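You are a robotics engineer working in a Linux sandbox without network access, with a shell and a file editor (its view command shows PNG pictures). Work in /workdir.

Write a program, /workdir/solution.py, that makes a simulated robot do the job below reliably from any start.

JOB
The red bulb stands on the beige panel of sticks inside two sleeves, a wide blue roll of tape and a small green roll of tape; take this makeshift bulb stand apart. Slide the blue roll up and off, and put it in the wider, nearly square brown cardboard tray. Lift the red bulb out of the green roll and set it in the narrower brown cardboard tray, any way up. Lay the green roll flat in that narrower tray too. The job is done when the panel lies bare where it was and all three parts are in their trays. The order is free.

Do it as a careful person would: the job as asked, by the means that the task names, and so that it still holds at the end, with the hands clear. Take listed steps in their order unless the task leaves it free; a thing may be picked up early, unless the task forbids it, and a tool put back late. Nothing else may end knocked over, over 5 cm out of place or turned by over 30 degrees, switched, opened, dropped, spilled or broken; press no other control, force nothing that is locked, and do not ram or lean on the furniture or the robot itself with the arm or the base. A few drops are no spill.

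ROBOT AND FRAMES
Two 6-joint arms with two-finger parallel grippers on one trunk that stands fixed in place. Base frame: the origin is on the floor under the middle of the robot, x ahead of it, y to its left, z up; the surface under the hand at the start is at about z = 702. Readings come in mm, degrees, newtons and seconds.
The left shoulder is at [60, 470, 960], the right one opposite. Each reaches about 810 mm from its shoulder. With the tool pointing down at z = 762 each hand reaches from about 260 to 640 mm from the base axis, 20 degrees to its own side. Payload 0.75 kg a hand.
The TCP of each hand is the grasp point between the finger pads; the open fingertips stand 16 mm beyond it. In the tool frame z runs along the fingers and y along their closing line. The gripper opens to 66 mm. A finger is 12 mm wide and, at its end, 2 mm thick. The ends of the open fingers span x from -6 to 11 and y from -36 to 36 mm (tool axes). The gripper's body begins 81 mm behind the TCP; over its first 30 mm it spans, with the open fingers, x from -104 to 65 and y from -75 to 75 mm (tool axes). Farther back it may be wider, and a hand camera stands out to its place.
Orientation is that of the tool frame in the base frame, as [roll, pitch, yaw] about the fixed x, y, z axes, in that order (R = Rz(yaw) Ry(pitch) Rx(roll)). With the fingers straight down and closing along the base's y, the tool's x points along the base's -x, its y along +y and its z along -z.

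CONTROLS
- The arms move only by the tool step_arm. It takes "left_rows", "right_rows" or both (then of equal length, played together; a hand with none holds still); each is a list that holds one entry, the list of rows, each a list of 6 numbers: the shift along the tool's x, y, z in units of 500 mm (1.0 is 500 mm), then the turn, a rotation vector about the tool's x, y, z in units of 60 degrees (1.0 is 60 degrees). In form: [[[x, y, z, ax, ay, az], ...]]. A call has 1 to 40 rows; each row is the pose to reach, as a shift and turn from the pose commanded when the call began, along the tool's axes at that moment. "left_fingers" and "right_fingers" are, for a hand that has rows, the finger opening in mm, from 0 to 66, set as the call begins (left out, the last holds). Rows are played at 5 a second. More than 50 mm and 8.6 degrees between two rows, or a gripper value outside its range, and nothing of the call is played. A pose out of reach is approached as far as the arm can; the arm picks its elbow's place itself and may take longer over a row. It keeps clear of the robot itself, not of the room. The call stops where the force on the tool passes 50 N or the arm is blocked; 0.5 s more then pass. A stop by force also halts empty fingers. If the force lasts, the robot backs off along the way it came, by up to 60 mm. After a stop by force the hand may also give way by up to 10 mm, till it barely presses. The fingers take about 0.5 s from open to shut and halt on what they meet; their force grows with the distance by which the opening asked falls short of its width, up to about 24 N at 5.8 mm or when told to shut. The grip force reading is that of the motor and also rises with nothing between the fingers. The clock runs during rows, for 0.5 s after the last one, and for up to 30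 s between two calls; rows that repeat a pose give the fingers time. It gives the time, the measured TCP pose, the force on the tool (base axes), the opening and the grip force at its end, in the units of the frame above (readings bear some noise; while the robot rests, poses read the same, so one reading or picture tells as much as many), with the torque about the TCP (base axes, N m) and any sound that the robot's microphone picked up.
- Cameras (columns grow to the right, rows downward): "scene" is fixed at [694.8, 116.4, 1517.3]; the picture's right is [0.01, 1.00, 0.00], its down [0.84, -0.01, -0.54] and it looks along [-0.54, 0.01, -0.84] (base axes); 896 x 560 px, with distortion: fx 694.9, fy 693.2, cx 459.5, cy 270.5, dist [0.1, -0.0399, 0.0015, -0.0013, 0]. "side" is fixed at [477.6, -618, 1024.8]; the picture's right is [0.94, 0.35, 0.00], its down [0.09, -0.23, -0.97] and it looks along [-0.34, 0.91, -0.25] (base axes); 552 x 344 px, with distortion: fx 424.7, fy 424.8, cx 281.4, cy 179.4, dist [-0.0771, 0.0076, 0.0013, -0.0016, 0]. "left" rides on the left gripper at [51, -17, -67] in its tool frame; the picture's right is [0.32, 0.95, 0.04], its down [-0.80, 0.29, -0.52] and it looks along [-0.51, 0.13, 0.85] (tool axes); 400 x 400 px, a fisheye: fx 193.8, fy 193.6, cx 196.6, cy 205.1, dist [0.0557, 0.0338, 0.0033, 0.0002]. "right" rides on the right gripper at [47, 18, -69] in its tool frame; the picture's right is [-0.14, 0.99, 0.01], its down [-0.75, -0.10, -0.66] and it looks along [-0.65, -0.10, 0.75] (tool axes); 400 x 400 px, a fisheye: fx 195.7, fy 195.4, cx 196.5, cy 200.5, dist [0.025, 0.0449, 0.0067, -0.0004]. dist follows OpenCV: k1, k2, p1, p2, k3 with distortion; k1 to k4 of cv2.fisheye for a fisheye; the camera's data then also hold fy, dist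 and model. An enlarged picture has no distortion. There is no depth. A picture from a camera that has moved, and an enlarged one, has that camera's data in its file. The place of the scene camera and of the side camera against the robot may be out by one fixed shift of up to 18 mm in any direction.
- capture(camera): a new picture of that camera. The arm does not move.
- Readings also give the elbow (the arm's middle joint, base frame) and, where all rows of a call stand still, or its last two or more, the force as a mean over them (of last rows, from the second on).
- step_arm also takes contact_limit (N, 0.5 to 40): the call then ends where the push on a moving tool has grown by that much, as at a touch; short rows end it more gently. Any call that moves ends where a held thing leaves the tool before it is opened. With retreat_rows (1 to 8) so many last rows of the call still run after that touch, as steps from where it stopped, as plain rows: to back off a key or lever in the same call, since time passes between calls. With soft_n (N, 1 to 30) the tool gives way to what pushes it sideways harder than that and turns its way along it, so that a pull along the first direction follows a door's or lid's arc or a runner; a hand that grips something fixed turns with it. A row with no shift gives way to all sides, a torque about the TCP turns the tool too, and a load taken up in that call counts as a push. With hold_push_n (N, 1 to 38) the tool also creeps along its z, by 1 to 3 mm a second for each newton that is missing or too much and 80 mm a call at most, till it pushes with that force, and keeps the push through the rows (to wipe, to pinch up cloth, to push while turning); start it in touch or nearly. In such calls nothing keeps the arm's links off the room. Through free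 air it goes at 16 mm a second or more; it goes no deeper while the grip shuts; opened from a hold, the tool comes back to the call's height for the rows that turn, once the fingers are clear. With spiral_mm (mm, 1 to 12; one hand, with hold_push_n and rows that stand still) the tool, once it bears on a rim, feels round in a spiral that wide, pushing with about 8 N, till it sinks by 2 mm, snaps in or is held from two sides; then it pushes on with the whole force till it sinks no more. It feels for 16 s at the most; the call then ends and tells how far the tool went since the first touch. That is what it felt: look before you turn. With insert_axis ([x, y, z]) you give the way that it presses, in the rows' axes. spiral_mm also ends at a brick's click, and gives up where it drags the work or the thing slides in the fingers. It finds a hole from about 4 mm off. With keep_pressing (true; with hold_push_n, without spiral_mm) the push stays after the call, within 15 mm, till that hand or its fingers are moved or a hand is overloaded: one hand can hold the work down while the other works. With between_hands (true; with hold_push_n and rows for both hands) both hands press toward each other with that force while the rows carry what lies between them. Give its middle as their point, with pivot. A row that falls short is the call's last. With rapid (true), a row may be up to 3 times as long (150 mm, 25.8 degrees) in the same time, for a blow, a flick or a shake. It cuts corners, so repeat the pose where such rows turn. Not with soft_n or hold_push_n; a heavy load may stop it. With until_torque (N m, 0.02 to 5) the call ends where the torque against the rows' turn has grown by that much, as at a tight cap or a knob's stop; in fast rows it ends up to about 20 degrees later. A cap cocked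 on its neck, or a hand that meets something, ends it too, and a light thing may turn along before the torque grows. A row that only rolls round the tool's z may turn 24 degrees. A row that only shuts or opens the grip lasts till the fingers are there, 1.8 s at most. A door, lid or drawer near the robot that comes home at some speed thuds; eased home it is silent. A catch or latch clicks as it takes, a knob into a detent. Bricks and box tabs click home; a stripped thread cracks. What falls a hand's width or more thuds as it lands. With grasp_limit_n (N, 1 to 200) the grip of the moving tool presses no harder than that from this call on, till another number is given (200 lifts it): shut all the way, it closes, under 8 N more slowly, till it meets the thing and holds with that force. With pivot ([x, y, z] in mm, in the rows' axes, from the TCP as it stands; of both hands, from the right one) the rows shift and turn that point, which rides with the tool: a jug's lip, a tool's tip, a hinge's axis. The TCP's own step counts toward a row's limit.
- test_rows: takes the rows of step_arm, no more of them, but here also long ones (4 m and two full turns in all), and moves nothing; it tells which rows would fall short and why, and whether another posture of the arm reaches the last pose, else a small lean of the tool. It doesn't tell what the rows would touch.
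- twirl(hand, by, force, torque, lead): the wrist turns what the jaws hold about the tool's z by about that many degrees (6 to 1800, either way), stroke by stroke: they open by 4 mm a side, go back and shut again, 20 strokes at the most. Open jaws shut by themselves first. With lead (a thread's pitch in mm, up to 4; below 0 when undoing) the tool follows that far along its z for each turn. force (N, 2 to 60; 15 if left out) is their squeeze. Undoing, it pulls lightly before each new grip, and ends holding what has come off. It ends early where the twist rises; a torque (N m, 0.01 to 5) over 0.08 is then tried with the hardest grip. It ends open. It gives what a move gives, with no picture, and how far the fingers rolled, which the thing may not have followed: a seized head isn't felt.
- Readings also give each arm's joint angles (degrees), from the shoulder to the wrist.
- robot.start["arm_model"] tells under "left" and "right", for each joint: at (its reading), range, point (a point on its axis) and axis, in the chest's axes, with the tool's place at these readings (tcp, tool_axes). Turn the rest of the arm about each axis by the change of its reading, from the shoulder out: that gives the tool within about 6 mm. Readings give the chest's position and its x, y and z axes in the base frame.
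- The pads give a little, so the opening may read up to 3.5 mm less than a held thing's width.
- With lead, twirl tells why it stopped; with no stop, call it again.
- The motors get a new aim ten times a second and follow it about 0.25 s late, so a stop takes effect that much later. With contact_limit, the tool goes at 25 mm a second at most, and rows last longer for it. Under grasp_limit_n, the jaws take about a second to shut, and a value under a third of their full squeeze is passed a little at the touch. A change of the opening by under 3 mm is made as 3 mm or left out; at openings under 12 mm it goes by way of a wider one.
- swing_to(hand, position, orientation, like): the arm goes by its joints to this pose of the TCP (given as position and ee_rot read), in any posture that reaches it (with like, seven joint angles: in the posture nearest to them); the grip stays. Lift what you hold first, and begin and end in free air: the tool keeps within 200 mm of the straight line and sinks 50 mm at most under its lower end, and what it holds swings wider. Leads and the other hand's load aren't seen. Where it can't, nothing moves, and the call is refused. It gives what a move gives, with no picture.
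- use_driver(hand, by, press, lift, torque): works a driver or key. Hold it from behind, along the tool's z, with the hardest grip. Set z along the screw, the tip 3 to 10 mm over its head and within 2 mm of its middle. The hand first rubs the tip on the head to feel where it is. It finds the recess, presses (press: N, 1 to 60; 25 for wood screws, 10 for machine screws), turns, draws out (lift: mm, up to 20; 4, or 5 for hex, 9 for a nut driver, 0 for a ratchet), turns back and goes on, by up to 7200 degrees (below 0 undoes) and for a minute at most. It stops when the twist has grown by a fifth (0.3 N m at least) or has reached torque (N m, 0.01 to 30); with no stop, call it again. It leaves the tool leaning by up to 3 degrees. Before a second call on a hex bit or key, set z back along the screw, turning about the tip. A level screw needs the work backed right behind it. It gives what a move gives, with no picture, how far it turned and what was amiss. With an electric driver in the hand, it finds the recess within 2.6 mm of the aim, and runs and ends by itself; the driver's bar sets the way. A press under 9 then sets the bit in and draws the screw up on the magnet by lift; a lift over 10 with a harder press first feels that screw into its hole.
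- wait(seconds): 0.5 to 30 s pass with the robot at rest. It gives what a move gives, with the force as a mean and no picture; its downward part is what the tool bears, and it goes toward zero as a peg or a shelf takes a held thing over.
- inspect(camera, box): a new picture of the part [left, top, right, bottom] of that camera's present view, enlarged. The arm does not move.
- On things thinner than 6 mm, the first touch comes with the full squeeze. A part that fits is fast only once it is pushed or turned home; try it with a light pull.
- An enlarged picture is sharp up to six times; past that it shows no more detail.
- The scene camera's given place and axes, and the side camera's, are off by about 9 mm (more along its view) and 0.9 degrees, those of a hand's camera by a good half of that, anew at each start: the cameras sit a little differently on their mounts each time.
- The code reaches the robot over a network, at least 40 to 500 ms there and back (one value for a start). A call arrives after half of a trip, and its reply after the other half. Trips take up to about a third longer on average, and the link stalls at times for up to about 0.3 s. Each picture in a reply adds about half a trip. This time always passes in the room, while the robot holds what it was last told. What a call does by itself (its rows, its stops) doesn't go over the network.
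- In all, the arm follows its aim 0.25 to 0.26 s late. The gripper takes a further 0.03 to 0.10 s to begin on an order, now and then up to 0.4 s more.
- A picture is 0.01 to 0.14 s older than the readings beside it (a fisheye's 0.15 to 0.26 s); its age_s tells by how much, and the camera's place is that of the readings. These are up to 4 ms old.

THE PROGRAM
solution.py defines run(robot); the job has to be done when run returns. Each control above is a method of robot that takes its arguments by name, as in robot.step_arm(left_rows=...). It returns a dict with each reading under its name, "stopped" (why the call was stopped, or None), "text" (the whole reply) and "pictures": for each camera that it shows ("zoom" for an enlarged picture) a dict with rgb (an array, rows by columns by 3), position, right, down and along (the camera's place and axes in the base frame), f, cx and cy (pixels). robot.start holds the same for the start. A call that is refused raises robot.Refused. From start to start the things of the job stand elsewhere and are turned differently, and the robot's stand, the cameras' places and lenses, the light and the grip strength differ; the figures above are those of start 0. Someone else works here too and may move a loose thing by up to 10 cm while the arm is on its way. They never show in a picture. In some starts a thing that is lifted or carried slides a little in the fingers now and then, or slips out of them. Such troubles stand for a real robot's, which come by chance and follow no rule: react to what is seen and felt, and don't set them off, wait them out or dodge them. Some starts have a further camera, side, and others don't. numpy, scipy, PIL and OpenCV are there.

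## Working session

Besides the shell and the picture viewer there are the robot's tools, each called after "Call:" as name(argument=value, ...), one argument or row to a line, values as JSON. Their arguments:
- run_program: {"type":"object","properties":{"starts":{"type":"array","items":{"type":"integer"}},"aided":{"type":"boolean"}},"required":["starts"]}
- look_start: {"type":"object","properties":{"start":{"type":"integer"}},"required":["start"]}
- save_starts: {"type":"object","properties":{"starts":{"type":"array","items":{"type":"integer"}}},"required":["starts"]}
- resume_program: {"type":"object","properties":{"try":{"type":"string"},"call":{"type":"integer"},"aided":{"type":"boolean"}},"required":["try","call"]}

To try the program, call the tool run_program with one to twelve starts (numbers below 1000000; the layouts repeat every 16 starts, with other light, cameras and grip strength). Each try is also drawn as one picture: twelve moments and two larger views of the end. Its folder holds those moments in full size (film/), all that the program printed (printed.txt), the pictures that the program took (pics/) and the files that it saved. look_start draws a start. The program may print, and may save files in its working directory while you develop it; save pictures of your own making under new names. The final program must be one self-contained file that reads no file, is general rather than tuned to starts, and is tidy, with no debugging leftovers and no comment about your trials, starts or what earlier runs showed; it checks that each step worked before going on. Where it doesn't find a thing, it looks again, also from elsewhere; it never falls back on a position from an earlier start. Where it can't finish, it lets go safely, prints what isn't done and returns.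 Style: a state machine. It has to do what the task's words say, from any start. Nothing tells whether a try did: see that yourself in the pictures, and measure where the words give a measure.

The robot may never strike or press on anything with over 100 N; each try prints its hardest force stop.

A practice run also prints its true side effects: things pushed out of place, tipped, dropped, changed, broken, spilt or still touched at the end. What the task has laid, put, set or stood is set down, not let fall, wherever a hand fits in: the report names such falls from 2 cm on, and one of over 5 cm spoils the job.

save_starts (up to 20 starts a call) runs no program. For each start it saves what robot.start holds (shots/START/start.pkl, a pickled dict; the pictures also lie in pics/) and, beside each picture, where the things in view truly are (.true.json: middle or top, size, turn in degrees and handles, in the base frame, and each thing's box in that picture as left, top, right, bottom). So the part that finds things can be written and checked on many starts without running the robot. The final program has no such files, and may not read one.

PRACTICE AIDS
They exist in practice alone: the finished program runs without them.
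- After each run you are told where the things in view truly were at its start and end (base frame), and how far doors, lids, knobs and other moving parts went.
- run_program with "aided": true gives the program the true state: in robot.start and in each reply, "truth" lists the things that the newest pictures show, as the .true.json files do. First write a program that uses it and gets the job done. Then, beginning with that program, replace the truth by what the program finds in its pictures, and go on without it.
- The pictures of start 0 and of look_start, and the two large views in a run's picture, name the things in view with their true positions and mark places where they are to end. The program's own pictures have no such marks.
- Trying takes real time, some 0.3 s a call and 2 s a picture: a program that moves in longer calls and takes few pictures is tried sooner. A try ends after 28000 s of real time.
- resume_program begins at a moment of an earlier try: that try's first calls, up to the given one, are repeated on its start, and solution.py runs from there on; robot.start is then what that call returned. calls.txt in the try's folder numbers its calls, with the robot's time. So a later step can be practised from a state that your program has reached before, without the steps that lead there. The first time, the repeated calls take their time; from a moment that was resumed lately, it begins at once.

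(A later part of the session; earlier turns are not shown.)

```bash
cd /workdir && cat src/p2_world.py
```

```text
# -------------------------------------------------------------------- things

class Belief:
    """Mean and covariance of all that is estimated."""

    def __init__(self):
        self.mean, self.cov = np.zeros(0), np.zeros((0, 0))

    def add(self, mean, sigma):
        first = len(self.mean)
        self.mean = np.r_[self.mean, mean]
        self.cov = block_diag(self.cov, np.diag(np.square(sigma)))
        return np.arange(first, len(self.mean))

    def reset(self, slots, mean, sigma):
        self.fade(slots, 0.0, sigma)
        self.mean[slots] = mean

    def fade(self, slots, keep, sigma):
        self.mean[slots] *= keep
        self.cov[slots] *= keep
        self.cov[:, slots] *= keep
        self.cov[slots, slots] += np.square(sigma)

    def update(self, slots, mean, cov):
        """Take over a new estimate of some slots; the others follow by their correlation."""
        old = self.cov[np.ix_(slots, slots)]
        gain = np.linalg.solve(old, self.cov[slots]).T
        self.mean = self.mean + gain @ (mean - self.mean[slots])
        self.cov = self.cov - gain @ (old - cov) @ gain.T
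        self.cov = (self.cov + self.cov.T) / 2


def fit_edges(misses, mean, cov, start, scale, rounds):
    """Robust Gauss-Newton fit of pixel misses under a prior: mean, covariance, surprise."""
    root = np.linalg.cholesky(cov)
    z = np.linalg.solve(root, start - mean)
    for _ in range(rounds):
        x = mean + root @ z
        r = misses(x)
        jacobian = np.array([misses(x + 1e-4 * column) - r for column in root.T]).T / 1e-4
        # Neighbouring edge points err alike, so an outline counts as 30 points of 0.5 px,
        # and most of a miss that they all share is put down to blur.
        weight = min(1.0, 30 / len(r)) / 0.5 ** 2 / (1 + (r / scale) ** 2)
        shared = weight / np.sqrt(weight.sum() + 1 / 0.25 ** 2)
        weighed = weight[:, None] * jacobian - np.outer(shared, shared @ jacobian)
        curvature = jacobian.T @ weighed + np.eye(len(z))
        z = z - np.linalg.solve(curvature, weighed.T @ r + z)
    return mean + root @ z, root @ np.linalg.solve(curvature, root.T), z @ z


class Thing:
    """Something on the table. Its values: the table's height, the scale of the workplace,
    its own size, x, y, height over the table (before scaling), two tilts and yaw."""
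    SIZE, PLACE = 2, slice(3, 9)
    YAWS = (0.0,)
    BEVEL = 0.014

    def __init__(self, name, colour, belief, shared, size, spread):
        self.name, self.colour, self.belief, self.known = name, colour, belief, False
        self.slots = np.r_[shared, belief.add([size, 500, 0, 0, 0, 0, 0], [spread * size] + [1] * 6)]

    @property
    def values(self):
        return self.belief.mean[self.slots]

    def frame(self, values=None):
        """Origin, axes and size."""
        table, scale, size, x, y, height, *tilts, yaw = self.values if values is None else values
        return np.array([x, y, table + scale * height]), turn([*tilts, 0]) @ turn(yaw * UP), scale * size

    @property
    def position(self):
        return self.frame()[0]

    @property
    def axis(self):
        return self.frame()[1][:, 2]

    @property
    def size(self):
        return self.values[1] * self.values[2]

    def put(self, position, axis, sigma):
        """Believe the thing to be at this place, its axis along `axis`."""
        table, scale = self.values[:2]
        place = [*position[:2], (position[2] - table) / scale, *tilts_towards(axis), 0]
        self.belief.reset(self.slots[self.PLACE], place, sigma)

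    def nudge(self, sigma, shift=np.zeros(3)):
        """Allow for the thing having been pushed a little."""
        self.belief.fade(self.slots[3:5], 1.0, sigma)
        self.belief.mean[self.slots[3:5]] += shift[:2]

    def misses(self, values, origin, rays):
        """For each of the thing's outlines: the angles at which the rays pass outside of it."""
        centre, axes, size = self.frame(values)
        origin = (origin - centre) @ axes / size
        return np.array(self.outlines(origin, rays @ axes)) / norm(origin)

    def distance(self, points):
        centre, axes, size = self.frame()
        return size * self.solid((points - centre) @ axes / size)


class Roll(Thing):
    """A roll of tape. Origin in the middle of its underside; shape in outer radii."""
    LOOSE = (30, 30, 4, 5, 5, 0.01)

    def __init__(self, *args, height, hole, core):
        super().__init__(*args)
        self.height, self.hole, self.core = height, hole, core

    def outlines(self, origin, rays):
        top = cut(origin, rays, self.height)
        down = cut(origin, rays, self.BEVEL) - top
        depth = np.clip(-(top * down).sum(1) / ((down ** 2).sum(1) + 1e-9), 0, 1)
        return [norm(top + depth[:, None] * down) - 1, self.core - norm(top), norm(top) - 1]

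    def footprint(self, xy):
        return np.maximum(norm(xy) - 1, self.core - norm(xy))

    def solid(self, p):
        r = norm(p[..., :2])
        return prism_distance(np.maximum(r - 1, self.hole - r), p[..., 2] - self.height)

    @property
    def wall(self):
        return (1 - self.hole) * self.size

    def balls(self, axis):
        """Places (from the origin) and radii of balls that stand for the thing in checks for room."""
        first = unit(np.cross(axis, [0.0, 1.0, 0.0]))
        rim = level(np.arange(0, 360, 15.0))[:, :2] @ [first, np.cross(axis, first)]
        return self.size * np.vstack([rim, self.hole * rim[::3]]), np.zeros(32)


class Bulb(Thing):
    """Origin in the middle of the globe, the axis from the cap to the globe; shape in globe radii."""
    LOOSE = (30, 30, 15, 0.01, 0.01, 0.01)
    BALLS = np.array([[0.0, 1.0], [0.75, 0.72], [1.25, 0.56], [1.8, 0.56]])   # along the neck, radius
    LYING = 77.0                          # the axis from the upright when the bulb lies
    height = 0.0

    def outlines(self, origin, rays):
        return [norm(np.cross(rays, origin)) - 1]

    def footprint(self, xy):
        return norm(xy) - 1

    def solid(self, p):
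        return np.min([norm(p + along * UP) - radius for along, radius in self.BALLS], 0)

    def balls(self, axis):
        return -self.size * self.BALLS[:, :1] * axis, self.size * self.BALLS[:, 1]


class Tray(Thing):
    """Origin in the middle of its underside; shape in half lengths."""
    LOOSE = (30, 30, 0.7, 0.5, 0.5, 20)
    YAWS = np.arange(0, 180, 6.0)
    WALL = 0.036

    def __init__(self, *args, width, height, floor):
        super().__init__(*args)
        self.half, self.height, self.floor = np.array([1.0, width]), height, floor

    def outlines(self, origin, rays):
        top, foot = cut(origin, rays, self.height), cut(origin, rays, self.BEVEL)
        return [self.footprint(top + np.linspace(0, 1, 13)[:, None, None] * (foot - top)).min(0)]

    def footprint(self, xy):
        return (np.abs(xy) - self.half).max(-1)

    def solid(self, p):
        wall = np.abs(self.footprint(p[..., :2]) + self.WALL / 2) - self.WALL / 2
        return prism_distance(wall, p[..., 2] - self.height)

    def corners(self):
        centre, axes, size = self.frame()
        return centre + size * (grid((-1, 1), (-1, 1)) * self.half) @ axes[:, :2].T

    def room(self, points):
        """How far points lie within the walls, seen from above."""
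        centre, axes, size = self.frame()
        return -size * (self.footprint(((points - centre) @ axes)[..., :2] / size) + self.WALL)


class FixedCamera:
    def __init__(self, name, belief):
        self.name, self.slots = name, belief.add(np.zeros(6), [10] * 3 + [0.7] * 3)

    def begin_view(self, view):
        """Nothing changes from one view to the next."""

    def eye(self, view):
        """The camera's true place and axes as a function of its errors."""
        return lambda errors: (view.position + errors[:3], turn(errors[3:]) @ view.axes)


class World:
    """The things of the job, and how pictures correct what is believed about them."""

    def __init__(self):
        self.belief = belief = Belief()
        self.shared = shared = belief.add([750.0, 1.0], [80.0, 0.07])
        self.bulb = Bulb("red bulb", "red", belief, shared, 21.9, 0.015)
        self.blue = Roll("blue roll", "blue", belief, shared, 55.0, 0.015, height=0.44, hole=0.67, core=0.74)
        self.green = Roll("green roll", "green", belief, shared, 30.0, 0.05, height=0.615, hole=0.53, core=0.66)
        self.wide = Tray("wide tray", "brown", belief, shared, 83.7, 0.015, width=0.793, height=0.16, floor=0.03)
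        self.narrow = Tray("narrow tray", "brown", belief, shared, 81.2, 0.015, width=0.578, height=0.263, floor=0.045)
        self.panel = Tray("panel", "brown", belief, shared, 51.0, 0.03, width=1.0, height=0.07, floor=0.07)
        self.parts = [self.bulb, self.blue, self.green]
        self.trays = [self.wide, self.narrow]
        self.things = [self.blue, self.bulb, self.green] + self.trays
        self.cells = grid(np.arange(150, 750, 5), np.arange(-400, 400, 5), [0]).reshape(120, 160, 3)
        self.bare = np.zeros(self.cells.shape[:2], int)
        self.stand = None

    @property
    def table(self):
        return self.belief.mean[self.shared[0]]

    def find_stand(self, views):
        """Triangulate the red spot that two or more views show on blue."""
        spots = [(i, v.position, v.axes @ ray, sine) for i, v in enumerate(views)
                 for ray, sine in v.red_spots_on_blue()]
        if len(spots) < 2:
            return False
        owners, origins, rays, sines = map(np.array, zip(*spots))

        def misses(point):
            to = point - origins
            return np.c_[(to - rays * norm(to)[:, None]) / 15, np.log(norm(to) * sines / self.bulb.size) / 0.12]

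        best, support = None, 1
        for start in origins + rays * (self.bulb.size / sines)[:, None]:
            point = least_squares(lambda p: misses(p).ravel(), start, loss="cauchy", f_scale=2).x
            count = len(set(owners[norm(misses(point)) < 3.5]))
            if count > support and (WORK_ZONE[0] < point).all() and (point < WORK_ZONE[1]).all():
                best, support = point, count
        if best is None:
            return False
        self.stand = best
        self.belief.reset(self.shared, [best[2] - 51.4, 1.0], [30.0, 0.07])
        for part, height, spread in ((self.bulb, 51.4, 1.5), (self.blue, 3.9, 0.5), (self.green, 3.9, 0.5)):
            self.belief.reset(part.slots[part.PLACE], [*best[:2], height, 0, 0, 0], [25, 25, spread, 0.3, 0.3, 0.01])
            part.known = True
        return True

    def search(self, thing, view, origin, axes, reach):
        """The thing's values at the place where its footprint best matches its colour."""
        centre, _, size = thing.frame()
        cell = max(1.5, size / 22)
        rim, span = int((1.3 * size + 14) / cell), int(reach / cell)

        def square(n):
            return grid(*[cell * np.arange(-n, n + 1)] * 2).reshape(2 * n + 1, 2 * n + 1, 2)

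        points = centre + np.insert(square(rim + span), 2, thing.height * size, axis=-1)
        evidence = sample(view.evidence(thing.colour), view.pixels((points - origin) @ axes))
        shifts, best = square(span), (0.45, None)
        penalty = 0.25 * np.minimum(1, norm(shifts) / 25)
        for tray in self.trays:
            if thing in self.trays and tray is not thing and tray.known:
                penalty = penalty + 2.0 * (tray.room(points[rim:-rim, rim:-rim]) > -20)
        for yaw in thing.YAWS:
            off = size * thing.footprint(square(rim) @ turn((thing.values[-1] + yaw) * UP)[:2, :2] / size)
            inside, around = off < 0, (off > 3) & (off < 14)
            template = (inside / inside.sum() - around / around.sum()).astype(np.float32)
            score = cv2.matchTemplate(evidence, template, cv2.TM_CCORR) - penalty - 0.05 * (yaw != 0)
            if score.max() > best[0]:
                best = score.max(), np.r_[0, 0, 0, shifts.reshape(-1, 2)[score.argmax()], 0, 0, 0, yaw]
        return None if best[1] is None else thing.values + best[1]

    def trace(self, thing, view, origin, axes, values):
        """Fit the thing alone to the outline of its colour, beginning at `values`. Gives the new
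        values, the share of the way round that was seen, and the misses of the edge points."""
        rays, beside = view.outline(thing.colour)
        sigma = np.r_[0.01, 1e-4, 0.01, np.maximum(np.minimum(thing.LOOSE, 10), [10, 10, 10, 0, 0, 0])]
        cov = self.belief.cov[np.ix_(thing.slots, thing.slots)] + np.diag(sigma ** 2)
        start = values
        for gate in (8.0, 4.0, 2.0, 1.2):
            miss = thing.misses(values, origin, rays @ axes.T)
            per_pixel = thing.misses(values, origin, beside @ axes.T) - miss
            pixel = norm(thing.frame(values)[0] - origin) / view.focal[0]
            pixels_off = np.where(per_pixel > 0.4 / view.focal[0], np.abs(miss) / np.maximum(per_pixel, 1e-9), np.inf)
            limit = max(gate / pixel, 1.2 + gate / 4)
            near = np.flatnonzero(pixels_off.min(0) < limit)
            if len(near) < 10:
                return values, 0.0, None
            curve = pixels_off.argmin(0)[near]

            def misses(v, o=origin, a=axes):
                return thing.misses(v, o, rays[near] @ a.T)[curve, np.arange(len(near))] / per_pixel[curve, near]

            values = fit_edges(misses, start, cov, values, limit / 2.5, 2)[0]
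        centre, _, size = thing.frame(values)
        around = heading_of(cut(origin, rays[near] @ axes.T, centre[2] + thing.height * size) - centre[:2])
        return values, len(np.unique(around // 15)) / 24, misses

    def observe(self, thing, camera, view):
        """Look for a thing in a view and learn from it. Gives the share of it that was seen."""
        belief, eye, count = self.belief, camera.eye(view), len(thing.slots)
        origin, axes = eye(belief.mean[camera.slots])
        found = self.search(thing, view, origin, axes, 140 if thing.known else 480)
        values, share, misses = self.trace(thing, view, origin, axes, thing.values if found is None else found)
        if found is not None and share < 0.7 and norm((found - thing.values)[3:5]) > 6:
            unmoved = self.trace(thing, view, origin, axes, thing.values)
            if unmoved[1] >= share:
                values, share, misses = unmoved
        sight = origin - thing.frame(values)[0]
        steepness = unit(sight)[2] + 0.3 * (norm(sight) < 150 and thing in self.parts)
        if steepness < 0.45 or share < (0.7 if found is None else 0.3):
            return 0.0
        slots, place = np.r_[thing.slots, camera.slots], thing.slots[thing.PLACE]

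        def fit():
            return fit_edges(lambda x: misses(x[:count], *eye(x[count:])), belief.mean[slots],
                             belief.cov[np.ix_(slots, slots)], np.r_[values, belief.mean[camera.slots]], 1.0, 4)

        if thing.known:
            belief.fade(place[:2], 1.0, 0.3)
            mean, cov, surprise = fit()
            if surprise < (25 if share > WELL_SEEN else 12):
                belief.update(slots, mean, cov)
                return share
        if share < (WELL_SEEN if steepness > 0.7 else 0.7):
            return 0.0
        # The thing is new, or it has been moved: forget its place, if that explains the view.
        before = belief.mean.copy(), belief.cov.copy()
        belief.reset(place, np.r_[values[3:5], thing.values[5:8], values[8]], thing.LOOSE)
        mean, cov, surprise = fit()
        if surprise > 30:
            belief.mean, belief.cov = before
            return 0.0
        belief.update(slots, mean, cov)
        thing.known = True
        return share

    def learn(self, camera, view, held=None):
        camera.begin_view(view)
        seen = {thing: self.observe(thing, camera, view) for thing in self.things if thing is not held}
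        origin, axes = camera.eye(view)(self.belief.mean[camera.slots])
        if seen.get(self.bulb, 0) > WELL_SEEN and norm(self.bulb.position - origin) < 300:
            self.orient_bulb(view, origin, axes, resting=True)
        if sum(share > 0 for share in seen.values()) >= 2:
            self.map_table(view, origin, axes)
        return seen

    def map_table(self, view, origin, axes):
        """Count the cells that show the plain white surface on which the things stand."""
        cells = self.cells + self.table * UP
        pixels = view.pixels((cells - origin) @ axes)
        grey = sample(view.grey, pixels).astype(np.float32)
        uneven = cv2.morphologyEx(grey, cv2.MORPH_GRADIENT, np.ones((3, 3)))
        plain = (sample(view.masks["white"].astype(np.float32), pixels) > 0.5) & (uneven < 0.07)
        count, labels = cv2.connectedComponents(cv2.morphologyEx(plain.astype(np.uint8), cv2.MORPH_OPEN, np.ones((3, 3))))
        near = norm(cells - self.blue.position) < 110
        if count > 1:
            self.bare += labels == 1 + np.bincount(labels[near], minlength=count)[1:].argmax()

    def bare_spots(self, radius):
        """Places where a thing of this radius can be set on the table."""
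        room = 5 * cv2.distanceTransform(np.pad(self.bare >= 2, 1).astype(np.uint8), cv2.DIST_L2, 5)[1:-1, 1:-1]
        spots = self.cells[::2, ::2][room[::2, ::2] > radius] + self.table * UP
        # The floor may look like the table, so only what lies between the things counts.
        borne = np.vstack([tray.corners() for tray in self.trays] + [self.stand + 45 * level(np.arange(0, 360, 30))])
        faces = ConvexHull(borne[:, :2]).equations
        return spots[(spots[:, :2] @ faces[:, :2].T + faces[:, 2] < 0).all(1)]

    def panel_shift(self, camera, view):
        """How far the bare panel lies from where the stand stood; endless if it does not show."""
        self.panel.put(np.r_[self.stand[:2], self.table], UP, self.panel.LOOSE)
        self.panel.known = True
        if self.observe(self.panel, camera, view) < 0.5:
            return np.inf
        return norm((self.panel.position - self.stand)[:2])

    def observe_held(self, part, arm, view):
        """Correct the believed pose of a part in the hand. Gives the share of it that was seen."""
        origin, axes = arm.eye(view)(self.belief.mean[arm.slots])
        tries = [self.trace(part, view, origin, axes, part.values + np.r_[0, 0, 0, 0, 0, -sunk, 0, 0, 0])
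                 for sunk in (0, 8)]
        values, share, _ = max(tries, key=lambda found: found[1])
        if share >= 0.4:
            self.belief.mean[part.slots[part.PLACE]] = values[part.PLACE]
            if part is self.bulb:
                self.orient_bulb(view, origin, axes, resting=False)
        return share

    def orient_bulb(self, view, origin, axes, resting):
        """Find the bulb's axis from where its pale neck covers the red globe."""
        bulb = self.bulb
        centre, radius = bulb.position, bulb.size
        across = np.linalg.svd([centre - origin])[2][1:]
        disc = grid(*[np.linspace(-0.95, 0.95, 25)] * 2)
        rays = unit(centre + radius * disc[norm(disc) < 0.94] @ across - origin)
        rays = rays[sample(view.hidden, view.pixels(rays @ axes)) < 0.5]
        pixels = view.pixels(rays @ axes)
        red = sample(view.masks["red"].astype(np.float32), pixels) > 0.5
        pale = ~red & (sample(view.grey, pixels) > 0.3)

        def depth(middles, size):
            along = (middles - origin) @ rays.T
            chord = size ** 2 - norm(middles - origin)[..., None] ** 2 + along ** 2
            return np.where(chord > 0, along - np.sqrt(np.abs(chord)), np.inf)

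        ways = grid(np.arange(0, 360, 6), np.arange(-30, 91, 6))
        ways = np.vstack([bulb.axis, attitude(*ways.T)[..., 0]])
        neck = np.min([depth(centre - radius * along * ways, radius * size) for along, size in bulb.BALLS[1:]], 0)
        covered = neck < depth(centre, radius)
        wrong = (covered & red).sum(1) + (~covered & pale).sum(1) + 0.3 * (~covered & ~red).sum(1)
        tilts = np.degrees(np.arccos(np.clip(ways[:, 2], -1, 1)))
        unsteady = np.minimum(np.minimum(tilts, np.abs(tilts - bulb.LYING)), 15)
        lowest = centre[2] - radius * (ways[:, 2:] * bulb.BALLS[:, 0] + bulb.BALLS[:, 1]).max(1)
        afloat = 2 * np.clip(np.abs(lowest - self.table - 2) - 6, 0, 15)
        axis = ways[(wrong + resting * (unsteady + afloat) + 12 * norm(ways - bulb.axis)).argmin()]
        self.belief.mean[bulb.slots[6:8]] = tilts_towards(axis)
```

```bash
cd /workdir && cat src/p3_arm.py src/p4_plan.py
```

```text
# ---------------------------------------------------------------------- arms

class Pose(namedtuple("Pose", "position heading lean")):
    """A true pose of the tool, or an array of such."""

    @property
    def axes(self):
        return attitude(self.heading, self.lean)

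    def moved(self, shift):
        return self._replace(position=self.position + shift)


class Setback(Exception):
    """A step did not work."""


class Arm:
    """One arm with its camera: kinematics, the errors of its readings, and moves that
    make up for the friction in its joints."""
    # Joint offsets, base shift, the camera's shift and turn, and an error that passes with the posture.
    ERRORS = np.r_[1.0, 0.7, 0.7, 2.2, 2.2, 2.2, [4.0] * 3, [0.5] * 3, [0.4] * 3, [0.8] * 3, [0.4] * 3]
    PASSING = slice(15, 21)
    FRICTION = np.array([0.12, 1.23, 0.35, 0.11, 0.15, 0.13])     # an aim leads a moving joint by this

    def __init__(self, robot, name, belief):
        self.robot, self.name, self.belief = robot, name, belief
        self.slots = belief.add(np.zeros(len(self.ERRORS)), self.ERRORS)
        model = robot.start["arm_model"][name]
        shoulder, elbow, wrist = np.array(model["point"])[[1, 3, 5]]
        self.shoulder = shoulder + robot.start["chest position"]
        self.upper, self.fore, self.hand = norm(np.array([elbow - shoulder, wrist - elbow, model["tcp"] - wrist]))
        outward = (elbow - shoulder) @ level(heading_of(wrist - shoulder))
        self.crank = np.degrees(np.arctan2(outward, elbow[2] - shoulder[2])) - model["at"][1]
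        self.limits = np.delete(model["range"], 2, 0).T
        self.read(robot.start)
        self.aim, self.doubt = self.joints - 0.8 * self.sag(self.joints), 0.15
        position, axes = self.forward(self.joints)
        view = View(robot.start["pictures"][name])
        self.mount = (view.position - position) @ axes, axes.T @ view.axes
        self.lens, self.bloom = None, 0.0

    def read(self, reply):
        axes = Rotation.from_euler("xyz", reply[self.name + "_ee_rot"], degrees=True).as_matrix()
        self.joints = self.inverse(np.array(reply[self.name + "_position"]), axes)
        self.gap = reply[self.name + "_finger_gap"]

    def forward(self, joints):
        swing, shoulder, elbow = joints[..., 0], joints[..., 1:2], joints[..., 2:3]
        forearm = Rotation.from_euler("ZY", np.concatenate([joints[..., :1], shoulder + elbow], -1), degrees=True)
        axes = (forearm * Rotation.from_euler("ZYZ", joints[..., 3:], degrees=True)).as_matrix()
        slope = np.radians(shoulder + self.crank)
        upper = self.upper * (np.sin(slope) * level(swing) + np.cos(slope) * UP)
        return self.shoulder + upper + self.fore * forearm.apply(UP) + self.hand * axes[..., 2], axes

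    def inverse(self, position, axes):
        """Joint angles of a read pose; out of reach the arm is stretched out."""
        wrist = position - self.hand * axes[..., 2] - self.shoulder
        span, upper, fore = norm(wrist), self.upper, self.fore
        bend = np.arccos(np.clip((span ** 2 - upper ** 2 - fore ** 2) / (2 * upper * fore), -1, 1))
        slope = np.arccos(wrist[..., 2] / span) - np.arctan2(fore * np.sin(bend), upper + fore * np.cos(bend))
        swing, slope, bend = heading_of(wrist), np.degrees(slope), np.degrees(bend)
        forearm = Rotation.from_euler("ZY", np.stack([swing, slope + bend], -1), degrees=True)
        m = forearm.inv().as_matrix() @ axes
        rest = np.degrees([np.arctan2(m[..., 1, 2], m[..., 0, 2]), np.arccos(np.clip(m[..., 2, 2], -1, 1)),
                           np.arctan2(m[..., 2, 1], -m[..., 2, 0])])
        return np.stack([swing, slope - self.crank, bend + self.crank, *rest], -1)

    def true_frame(self, joints=None, errors=None):
        """Where the tool truly is at these joint readings."""
        errors = self.belief.mean[self.slots] if errors is None else errors
        position, axes = self.forward((self.joints if joints is None else joints) + errors[:6])
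        return position + errors[6:9] + errors[15:18], turn(errors[18:21]) @ axes

    def joints_for(self, pose):
        errors = self.belief.mean[self.slots]
        return self.inverse(pose.position - errors[6:9] - errors[15:18], turn(-errors[18:21]) @ pose.axes) - errors[:6]

    def spare(self, joints):
        """Degrees left before a joint's end, a stretched elbow or a straight wrist."""
        low, high = self.limits + [[1.5], [-1.5]]
        low[[2, 4]] = self.crank + 10, 8
        return np.minimum(joints - low, high - joints).min(-1)

    @property
    def pose(self):
        position, axes = self.true_frame()
        return Pose(position, heading_of(axes[:, 1]) + 90, np.degrees(np.arctan2(axes[2, 0], -axes[2, 2])))

    def begin_view(self, view):
        """Allow for a new posture, and mark the fingers in the view."""
        self.belief.fade(self.slots[self.PASSING], 0.6, 0.8 * self.ERRORS[self.PASSING])
        view.bloom = self.bloom
        for side in (-1, 1):
            view.hide((finger_corners(self.gap, side, (0, 15, 30, 45, 60)) - self.lens) @ self.mount[1])

    def eye(self, view):
        """The camera's true place and axes as a function of the arm's errors."""
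        read_axes = view.axes @ self.mount[1].T
        joints = self.inverse(view.position - read_axes @ self.mount[0], read_axes)

        def eye(errors):
            position, axes = self.true_frame(joints, errors)
            twist = turn(errors[12:15])
            return position + axes @ (TIP + twist @ (self.lens - TIP) + errors[9:12]), axes @ twist @ self.mount[1]
        return eye

    def path(self, start, goal, step):
        """Joint angles of a way on which the wrist goes straight and the tool's height and lean
        change evenly; None if there is none."""
        first, last = (p.position - self.hand * p.axes[:, 2] * [1, 1, 0] for p in (start, goal))
        short, lean = wrap(goal.heading - start.heading), goal.lean - start.lean
        for swing in (short, short - 360 * np.sign(short)):
            count = int(max(norm(goal.position - start.position) / step, np.hypot(swing, lean) / min(7, step / 3))) + 1
            t = np.linspace(0, 1, count + 1)
            poses = Pose(first + t[:, None] * (last - first), start.heading + t * swing, start.lean + t * lean)
            joints = self.joints_for(poses.moved(self.hand * poses.axes[..., 2] * [1, 1, 0]))
            spare = self.spare(joints)
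            if spare.min() > min(0, spare[0]) - 0.7 and np.abs(np.diff(joints, axis=0)).max() < 30:
                return joints[1:]
        return None

    def sag(self, joints):
        """How far the arm's weight draws the joints from their aims."""
        upper = self.upper * np.sin(np.radians(joints[1] + self.crank))
        fore = self.fore * np.sin(np.radians(joints[1] + joints[2]))
        return np.array([0, 0.0027 * (upper + fore), 0.0012 * fore, 0, 0, 0])

    def play(self, path):
        """Go through these joint angles; raises Setback if the arm is stopped."""
        friction, start = self.FRICTION, self.joints
        lead = np.clip(self.aim + self.sag(start) - start, -1.1 * friction, 1.1 * friction)
        aims = [self.aim]
        for previous, joints in zip([start, *path], path):
            before = lead
            lead = np.clip(lead + 8 * (joints - previous), np.minimum(-friction, lead), np.maximum(friction, lead))
            if len(aims) == 1:
                aims.append(start - self.sag(start) + 0.2 * before + 0.8 * lead)
            aims.append(joints - self.sag(joints) + lead)
        aims = self.thicken(np.vstack([self.aim, np.clip(aims[1:] + aims[-1:], *(self.limits + [[0.3], [-0.3]]))]))
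        for first in range(0, len(aims) - 1, 40):
            positions, axes = self.forward(aims[first:first + 41])
            turns = Rotation.from_matrix(axes[0].T @ axes[1:]).as_rotvec(degrees=True)
            self.send(np.c_[(positions[1:] - positions[0]) @ axes[0] / 500, turns / 60])
            self.aim = aims[first:first + 41][-1]
        # The commanded pose cannot be read back; where the arm comes to rest tells of it.
        dragged = (np.abs(lead) >= friction) | (self.doubt > 0.5)
        self.aim = self.aim + dragged * self.doubt * np.clip(self.joints - path[-1], -4 * self.doubt, 4 * self.doubt)
        self.doubt = max(0.15, 0.6 * self.doubt)

    def send(self, rows, **options):
        reply = self.robot.step_arm(**{self.name + "_rows": [rows.tolist()]}, **options)
        self.read(reply)
        if reply["stopped"]:
            self.aim, self.doubt = self.joints - self.sag(self.joints), 0.8
            raise Setback(reply["stopped"])

    def thicken(self, aims):
        """Put further aims between those that lie too far apart for one row."""
        positions, axes = self.forward(aims)
        turns = np.degrees(Rotation.from_matrix(axes[:-1].transpose(0, 2, 1) @ axes[1:]).magnitude())
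        counts = np.maximum(norm(np.diff(positions, axis=0)) / 47, turns / 8.2).astype(int) + 1
        return np.vstack([aims[:1]] + [np.linspace(a, b, n + 1)[1:] for a, b, n in zip(aims, aims[1:], counts)])

    def go(self, goal, step=30.0):
        path = self.path(self.pose, goal, step)
        if path is None:
            raise Setback("the %s arm finds no way" % self.name)
        self.play(path)

    def settle(self, goal, within, step=8.0):
        """Go to a pose and correct until the tool is near enough. Gives the error that is left."""
        for _ in range(4):
            self.go(goal, step)
            if norm(self.pose.position - goal.position) < within:
                break
        return self.pose.position - goal.position

    def set_fingers(self, gap, force=200.0):
        """Open or shut the fingers, the arm at rest."""
        self.send(np.zeros((6, 6)), grasp_limit_n=force, **{self.name + "_fingers": float(gap)})


# ------------------------------------------------------------------ planning

# How a part sits in the tool frame: its origin, its axis, and the point that is to meet the floor.
Grip = namedtuple("Grip", "part origin axis foot")
# How a part is taken; `side` is the side of the tool's y on which a roll's middle lies.
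Grasp = namedtuple("Grasp", "heading lean side")
# The arm and grasp for a part; with `relay` it is only set down for the other arm.
Route = namedtuple("Route", "cost arm grasp relay")
# Places to set a part down (on the floor there), each with a cost of its own.
Spots = namedtuple("Spots", "points costs")

BODY = np.vstack([grid((-24, 28), (-76, -38, 0, 38, 76), (-73, -100)), grid((-106, -65), (-24, 24), (-95, -125))])
RELAY_COST = 3.5
LEAST_GAP = 5.0                           # a fingertip is not put into a narrower gap


def finger_points(gap):
    corners = np.vstack([finger_corners(gap, side, (0, 3, 6, 9, 12, 15, 19, 24, 30, 40, 52, 66)) for side in (-1, 1)])
    return np.vstack([corners, corners.reshape(-1, 2, 2, 3).mean(1).reshape(-1, 3)])


def in_room(position, axes, points):
    """Points of the tool frame in the base frame, for one pose or many."""
    return position[..., None, :] + points @ np.swapaxes(axes, -1, -2)


def shortfall(room, wanted, least):
    """A cost that is 0 with the room wanted, 2 at the least room, and endless below it."""
    return np.where(room < least, np.inf, 2 * (np.maximum(wanted - room, 0) / (wanted - least)) ** 2)


class Planner:
    """Chooses arms, grips, places and ways, by reach and by the room around the hand."""

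    def __init__(self, world, arms):
        self.world, self.arms = world, arms
        self.tried = []                   # routes on which the present part could not be gripped

    def other(self, arm):
        return self.arms[arm is self.arms[0]]

    def tray_for(self, part):
        return self.world.wide if part is self.world.blue else self.world.narrow

    def width(self, part):
        return 2 * part.size if part is self.world.bulb else part.wall

    def opening(self, part):
        """The opening with which the fingers go down around a part."""
        return OPEN if part is self.world.bulb else part.wall + 10

    def room(self, points, without=()):
        return np.min([t.distance(points) for t in self.world.things if t.known and t not in without]
                      + [np.full(points.shape[:-1], 99.0)], 0)

    def body_room(self, arm, position, axes, without=()):
        """Room around the gripper's body and cameras, also towards the table and the robot's beam."""
        lens = arm.mount[0] if arm.lens is None else arm.lens
        points = in_room(position, axes, np.vstack([BODY, lens + grid((-6, 14), (-10, 10), (-3, -20))]))
        beam = prism_distance(points[..., 0] - arm.shoulder[0] - 115, points[..., 2] - arm.shoulder[2] + 120)
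        return np.minimum(self.room(points, without), np.minimum(beam, points[..., 2] - self.world.table - 5)).min(-1)

    def posture_cost(self, arm, poses):
        spare = np.min([arm.spare(arm.joints_for(poses.moved(lift * UP))) for lift in (-4, 60)], 0)
        return 0.6 * shortfall(spare, 16, 1.5)

    def lean_cost(self, part, lean):
        easy = {self.world.bulb: 60, self.world.blue: 26, self.world.green: 21}[part]
        return np.abs(lean / easy) ** 3 + np.maximum(-lean - 5, 0) / 50

    def reach_cost(self, arm, part, points):
        """Roughly what it costs an arm to work at these places."""
        leans = np.arange(0, 41, 5.0)
        positions = np.repeat(points + 25 * UP, len(leans), 0)
        poses = Pose(positions, heading_of(arm.shoulder - positions), -np.tile(leans, len(points)))
        return (self.posture_cost(arm, poses).reshape(-1, len(leans)) + self.lean_cost(part, leans)).min(1)

    def grasp_pose(self, part, grasp, depth=None, inward=0.0):
        """The tool's pose(s) for a grasp: the bulb by its globe, a roll by its wall, the fingers
        reaching `depth` below its top and standing `inward` of the wall's middle."""
        heading, lean, side = grasp
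        axes = attitude(heading, lean)
        if part is self.world.bulb:
            return Pose(part.position - axes @ (TIP - [0.7, 0, 10]), heading, lean)
        depth = self.full_depth(part) if depth is None else depth
        to_wall = -side * axes[..., 1] * (part.size - part.wall / 2 - np.asarray(inward))[..., None]
        wall_top = part.position + part.height * part.size * part.axis + to_wall - (to_wall @ part.axis)[..., None] * UP
        pad = axes @ (TIP - [1.3, 0, 5 + abs(lean) / 3])
        lowest = (finger_corners(0, 1, [0]) @ attitude(0, lean)[2]).min()
        return Pose(wall_top - pad * [1, 1, 0] - (np.asarray(depth) + lowest)[..., None] * UP, heading, lean)

    @staticmethod
    def full_depth(roll):
        return 0.76 * roll.height * roll.size

    def exact_grasp(self, part, grasp):
        """The grasp that goes deepest while the fingers keep clear of everything."""
        if part is self.world.bulb:
            return self.grasp_pose(part, grasp)
        depths, inwards = grid(np.linspace(10, self.full_depth(part), 9), np.arange(-4, 4.1, 0.25)).T
        poses = self.grasp_pose(part, grasp, depths, inwards)
        room = self.room(in_room(poses.position, poses.axes, finger_points(self.opening(part)))).min(-1)
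        best = (depths + 5 * np.minimum(room, 1.2) + np.minimum(room, 4) - 0.1 * np.abs(inwards)).argmax()
        return poses._replace(position=poses.position[best])

    def nested(self):
        return norm((self.world.green.position - self.world.blue.position)[:2]) < 25

    def slot(self, grasp):
        """The gap between the rolls where the blue one is to be gripped, and the gap wanted there."""
        blue, green = self.world.blue, self.world.green
        half = blue.hole * blue.size - green.size
        gap = half + grasp.side * level(grasp.heading - 90.0) @ (green.position - blue.position)
        return gap, np.clip(2 * half - 2.0, LEAST_GAP + 1, 10.0)

    def pinch(self, arm, grasp):
        """Cost and lean of pinching the two rolls' walls together, across from the given grasp(s)."""
        blue, leans = self.world.blue, np.arange(-35, 41, 5.0)
        costs = np.array([self.lean_cost(blue, lean) / 2 + self.posture_cost(
            arm, self.grasp_pose(blue, Grasp(grasp.heading, lean, -grasp.side), 16.0, 8.0)) for lean in leans])
        return costs.min(0), leans[costs.argmin(0)]

    def pinch_pose(self, grasp):
        """Pose and opening with which the fingers span the walls of both rolls."""
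        blue, green = self.world.blue, self.world.green
        depth = blue.height * blue.size - green.height * green.size + 10
        inwards, gaps = np.arange(0, 10, 0.5), np.arange(46, OPEN + 1, 4)
        poses = self.grasp_pose(blue, grasp, depth, green.wall / 2 + 0.5 + inwards)
        room = np.array([self.room(in_room(poses.position, poses.axes, finger_points(gap))).min(-1) for gap in gaps])
        gap, inward = np.unravel_index((np.minimum(room, 5) + 0.1 * room - 0.4 * inwards).argmax(), room.shape)
        return poses._replace(position=poses.position[inward]), gaps[gap]

    def grip(self, part, position, axes):
        """How the part, where it is believed to be, sits in a tool with this pose."""
        origin, axis = (part.position - position) @ axes, part.axis @ axes
        if part is self.world.bulb:
            return Grip(part, origin, axis, origin)
        to_wall = TIP - origin - axis * (axis @ (TIP - origin))
        return Grip(part, origin, axis, origin + (part.size - part.wall / 2) * unit(to_wall))

    def clamped(self, grip):
        """The grip once the pads have centred the part and set a roll's wall square to themselves."""
        square = np.eye(3)
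        if grip.part is not self.world.bulb:
            square = turn(np.degrees(np.cross(grip.axis, unit(grip.axis * [1, 0, 1]))))
        foot = grip.foot * [1, 0, 1]
        return Grip(grip.part, foot + square @ (grip.origin - grip.foot), square @ grip.axis, foot)

    def tray_spots(self, part):
        world, tray = self.world, self.tray_for(part)
        centre, axes, size = tray.frame()
        free = np.maximum(size * (tray.half - tray.WALL) - part.size - 4, 0)

        def spots(along, across):
            return centre + grid(free[0] * np.array(along), free[1] * np.array(across), [size * tray.floor]) @ axes.T

        points = spots(np.linspace(-1, 1, 7 if part is world.blue else 15), np.linspace(-1, 1, 3 if part is world.blue else 5))
        costs = np.zeros(len(points))
        if part is world.bulb and tray.room(world.green.position) < 0:
            bringer = min(self.arms, key=lambda arm: norm(arm.shoulder - world.green.position))
            ends = np.minimum(self.reach_cost(bringer, world.green, spots((-0.85, 0.85), [0])), RELAY_COST)
            costs = np.where((points - centre) @ axes[:, 0] > 0, ends[0], ends[1]) - ends.min()
        return Spots(points, costs)

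    def relay_spots(self, arm, part):
        """Places from which the other arm can take the part on to its tray."""
        taker, tray = self.other(arm), self.tray_for(part)
        points = self.world.bare_spots(55 if part is self.world.bulb else part.size + 3)
        costs = np.full(len(points), RELAY_COST)
        if part is self.world.blue:
            # The wide roll also rests safely with one side on the low rim of its tray.
            rim = tray.position + grid(*[np.arange(-60, 61, 10)] * 2, [tray.height * tray.size + 1])
            rim = rim[tray.room(rim) > 0.45 * part.size]
            points, costs = np.vstack([points, rim]), np.r_[costs, np.full(len(rim), RELAY_COST + 3)]
        if len(points):
            onward = self.reach_cost(taker, part, self.tray_spots(part).points).min()
            costs = costs + np.maximum(self.reach_cost(taker, part, points), onward)
            best = np.argsort(costs + self.reach_cost(arm, part, points))[:30]
            points, costs = points[best], costs[best]
        return Spots(points, costs)

    def placing(self, arm, grip, spots, now, swings=np.arange(-180, 180, 12.0)):
        """The best way to set a held part down on one of the spots: cost and pose."""
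        world, part = self.world, grip.part
        leans = np.arange(-45, 46, 1.0)
        tilts = np.degrees(np.arccos(np.clip((attitude(0, leans) @ grip.axis)[:, 2], -1, 1)))
        if part is world.bulb:
            lean_costs = ((tilts - part.LYING) / 16) ** 2 + self.lean_cost(part, leans)
        else:
            lean_costs = ((leans - leans[tilts.argmin()]) / 4.5) ** 2
        usable = np.flatnonzero((lean_costs < lean_costs.min() + 6) & ((leans - leans[lean_costs.argmin()]) % 5 == 0))
        spot, lean, swing = grid(np.flatnonzero(np.isfinite(spots.costs)), usable, swings).T
        if not len(spot):
            return np.inf, None
        spot, lean = spot.astype(int), lean.astype(int)
        axes = attitude(now + swing, leans[lean])
        held = axes @ grip.origin * [1, 1, 0] + (axes @ grip.foot - part.size * (part is world.bulb)) * UP
        poses = Pose(spots.points[spot] - held, now + swing, leans[lean])
        cost = spots.costs[spot] + lean_costs[lean] + np.abs(swing) / 500 + self.posture_cost(arm, poses)

        places, radii = part.balls(grip.axis)
        ok = np.flatnonzero(np.isfinite(cost))
        balls = in_room(poses.position[ok], axes[ok], grip.origin + places)
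        balls[..., 2] = spots.points[spot[ok], 2:] + 2
        room = (self.room(balls, [part]) - radii).min(-1)
        on_rim = spots.points[spot[ok], 2] > world.table + 9
        cost[ok] += np.where(on_rim, 0, shortfall(room, 9, 2))
        if part is world.bulb:
            centre, tray_axes, size = world.narrow.frame()
            along = (balls - centre) @ tray_axes[:, 0]
            left_free = size + (along * np.sign(along[:, :1]) - radii).min(-1)
            cost[ok] += np.where(world.narrow.room(balls[:, 0]) > 0, shortfall(left_free - 2 * world.green.size, 45, 14), 0)
        if part is world.green:
            places, radii = world.bulb.balls(world.bulb.axis)
            apart = norm((spots.points[spot[ok], None] - world.bulb.position - places)[..., :2]) - radii
            cost[ok] += shortfall(apart.min(-1) - part.size, 16, 1)

        ok = np.argsort(cost)[:min(400, np.isfinite(cost).sum())]
        if not len(ok):
            return np.inf, None
        fingers = in_room(poses.position[ok], axes[ok], finger_points(self.width(part) + 8))
        total = (cost[ok] + shortfall(self.room(fingers, [part]).min(-1), 8, 1)
                 + shortfall(self.body_room(arm, poses.position[ok], axes[ok], [part]), 20, 6))
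        return total.min(), Pose(*(field[ok[total.argmin()]] for field in poses))

    def grasps(self, arm, part):
        """For each lean and side, the best grasp that the arm has on the part, with its cost."""
        world = self.world
        lying = part is world.bulb and part.axis[2] < 0.8
        in_blue = [world.green] if part is world.blue and self.nested() else []
        for lean, side in grid(np.arange(-35, 46, 5), (1,) if part is world.bulb and not lying else (-1, 1)):
            swings = np.arange(-30, 31, 6.0) if lying else np.arange(-180, 180, 6.0)
            headings = swings + (heading_of(part.axis) + 90 - 90 * side if lying else 0)
            grasps = Grasp(headings, lean, side)
            poses = self.grasp_pose(part, grasps)
            cost = self.posture_cost(arm, poses) + self.lean_cost(part, lean) + lying * (swings / 25) ** 2
            if np.isinf(cost.min()):
                continue
            fingers = in_room(poses.position, poses.axes, finger_points(self.opening(part)))
            cost += shortfall(self.room(fingers, [part] + in_blue).min(-1), 8, -1)
            cost += shortfall(self.body_room(arm, poses.position, poses.axes), 20, 6)
            if in_blue:
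                gap, wanted = self.slot(grasps)
                narrow = np.minimum(self.pinch(arm, grasps)[0] / 3, shortfall(gap, wanted, LEAST_GAP))
                cost += np.where(gap < wanted, 0.3 + narrow, -0.01 * gap)
            for tried in self.tried:
                alike = (tried.grasp.side == side) & (np.abs(wrap(headings - tried.grasp.heading)) < 25)
                cost += (tried.arm is arm) * (0.6 + alike)
            if np.isfinite(cost.min()):
                yield cost.min(), Grasp(headings[cost.argmin()], lean, side)

    def route(self, part, relayed):
        """The cheapest way to take the part to its tray, or on towards it. A part that has been
        relayed before is relayed again only if there is no other way."""
        best, home = Route(np.inf, None, None, False), self.tray_spots(part)
        for relay in (False, True):
            if relay and best.cost < (np.inf if relayed else RELAY_COST):
                break
            for arm in self.arms:
                spots = self.relay_spots(arm, part) if relay else home
                for cost, grasp in sorted(self.grasps(arm, part)):
                    if cost + spots.costs.min(initial=np.inf) >= best.cost:
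                        break
                    pose = self.grasp_pose(part, grasp)
                    cost += self.placing(arm, self.grip(part, pose.position, pose.axes), spots, grasp.heading)[0]
                    if cost < best.cost:
                        best = Route(cost, arm, grasp, relay)
        return best

    def way(self, arm, goal, grip=None):
        """Joint angles of the lowest free way to a pose: up, across and down."""
        start, without = arm.pose, [grip.part] if grip else []
        for height in min(start.position[2], goal.position[2]) + np.arange(0, 200, 8):
            high = [p.moved(max(0, height - p.position[2]) * UP) for p in (start, goal)]
            across = arm.path(*high, 18 if grip else 30)
            if across is None:
                ends = [arm.joints_for(p) for p in high]
                across = np.linspace(*ends, int(np.abs(ends[1] - ends[0]).max() / 4) + 2)
            positions, axes = arm.true_frame(across)
            points = finger_points(arm.gap)
            radii = np.zeros(len(points))
            if grip:
                places, sizes = grip.part.balls(grip.axis)
                points, radii = np.vstack([points, grip.origin + places]), np.r_[radii, sizes]
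            points = in_room(positions, axes, points)
            room = np.minimum(self.room(points, without), points[..., 2] - self.world.table - 4) - radii
            if min(room.min(), self.body_room(arm, positions, axes, without).min()) < 13:
                continue
            legs = [arm.path(start, high[0], 15), across, arm.path(high[1], goal, 15)]
            if all(leg is not None for leg in legs):
                return np.vstack(legs)
        raise Setback("the %s arm finds no free way" % arm.name)
```

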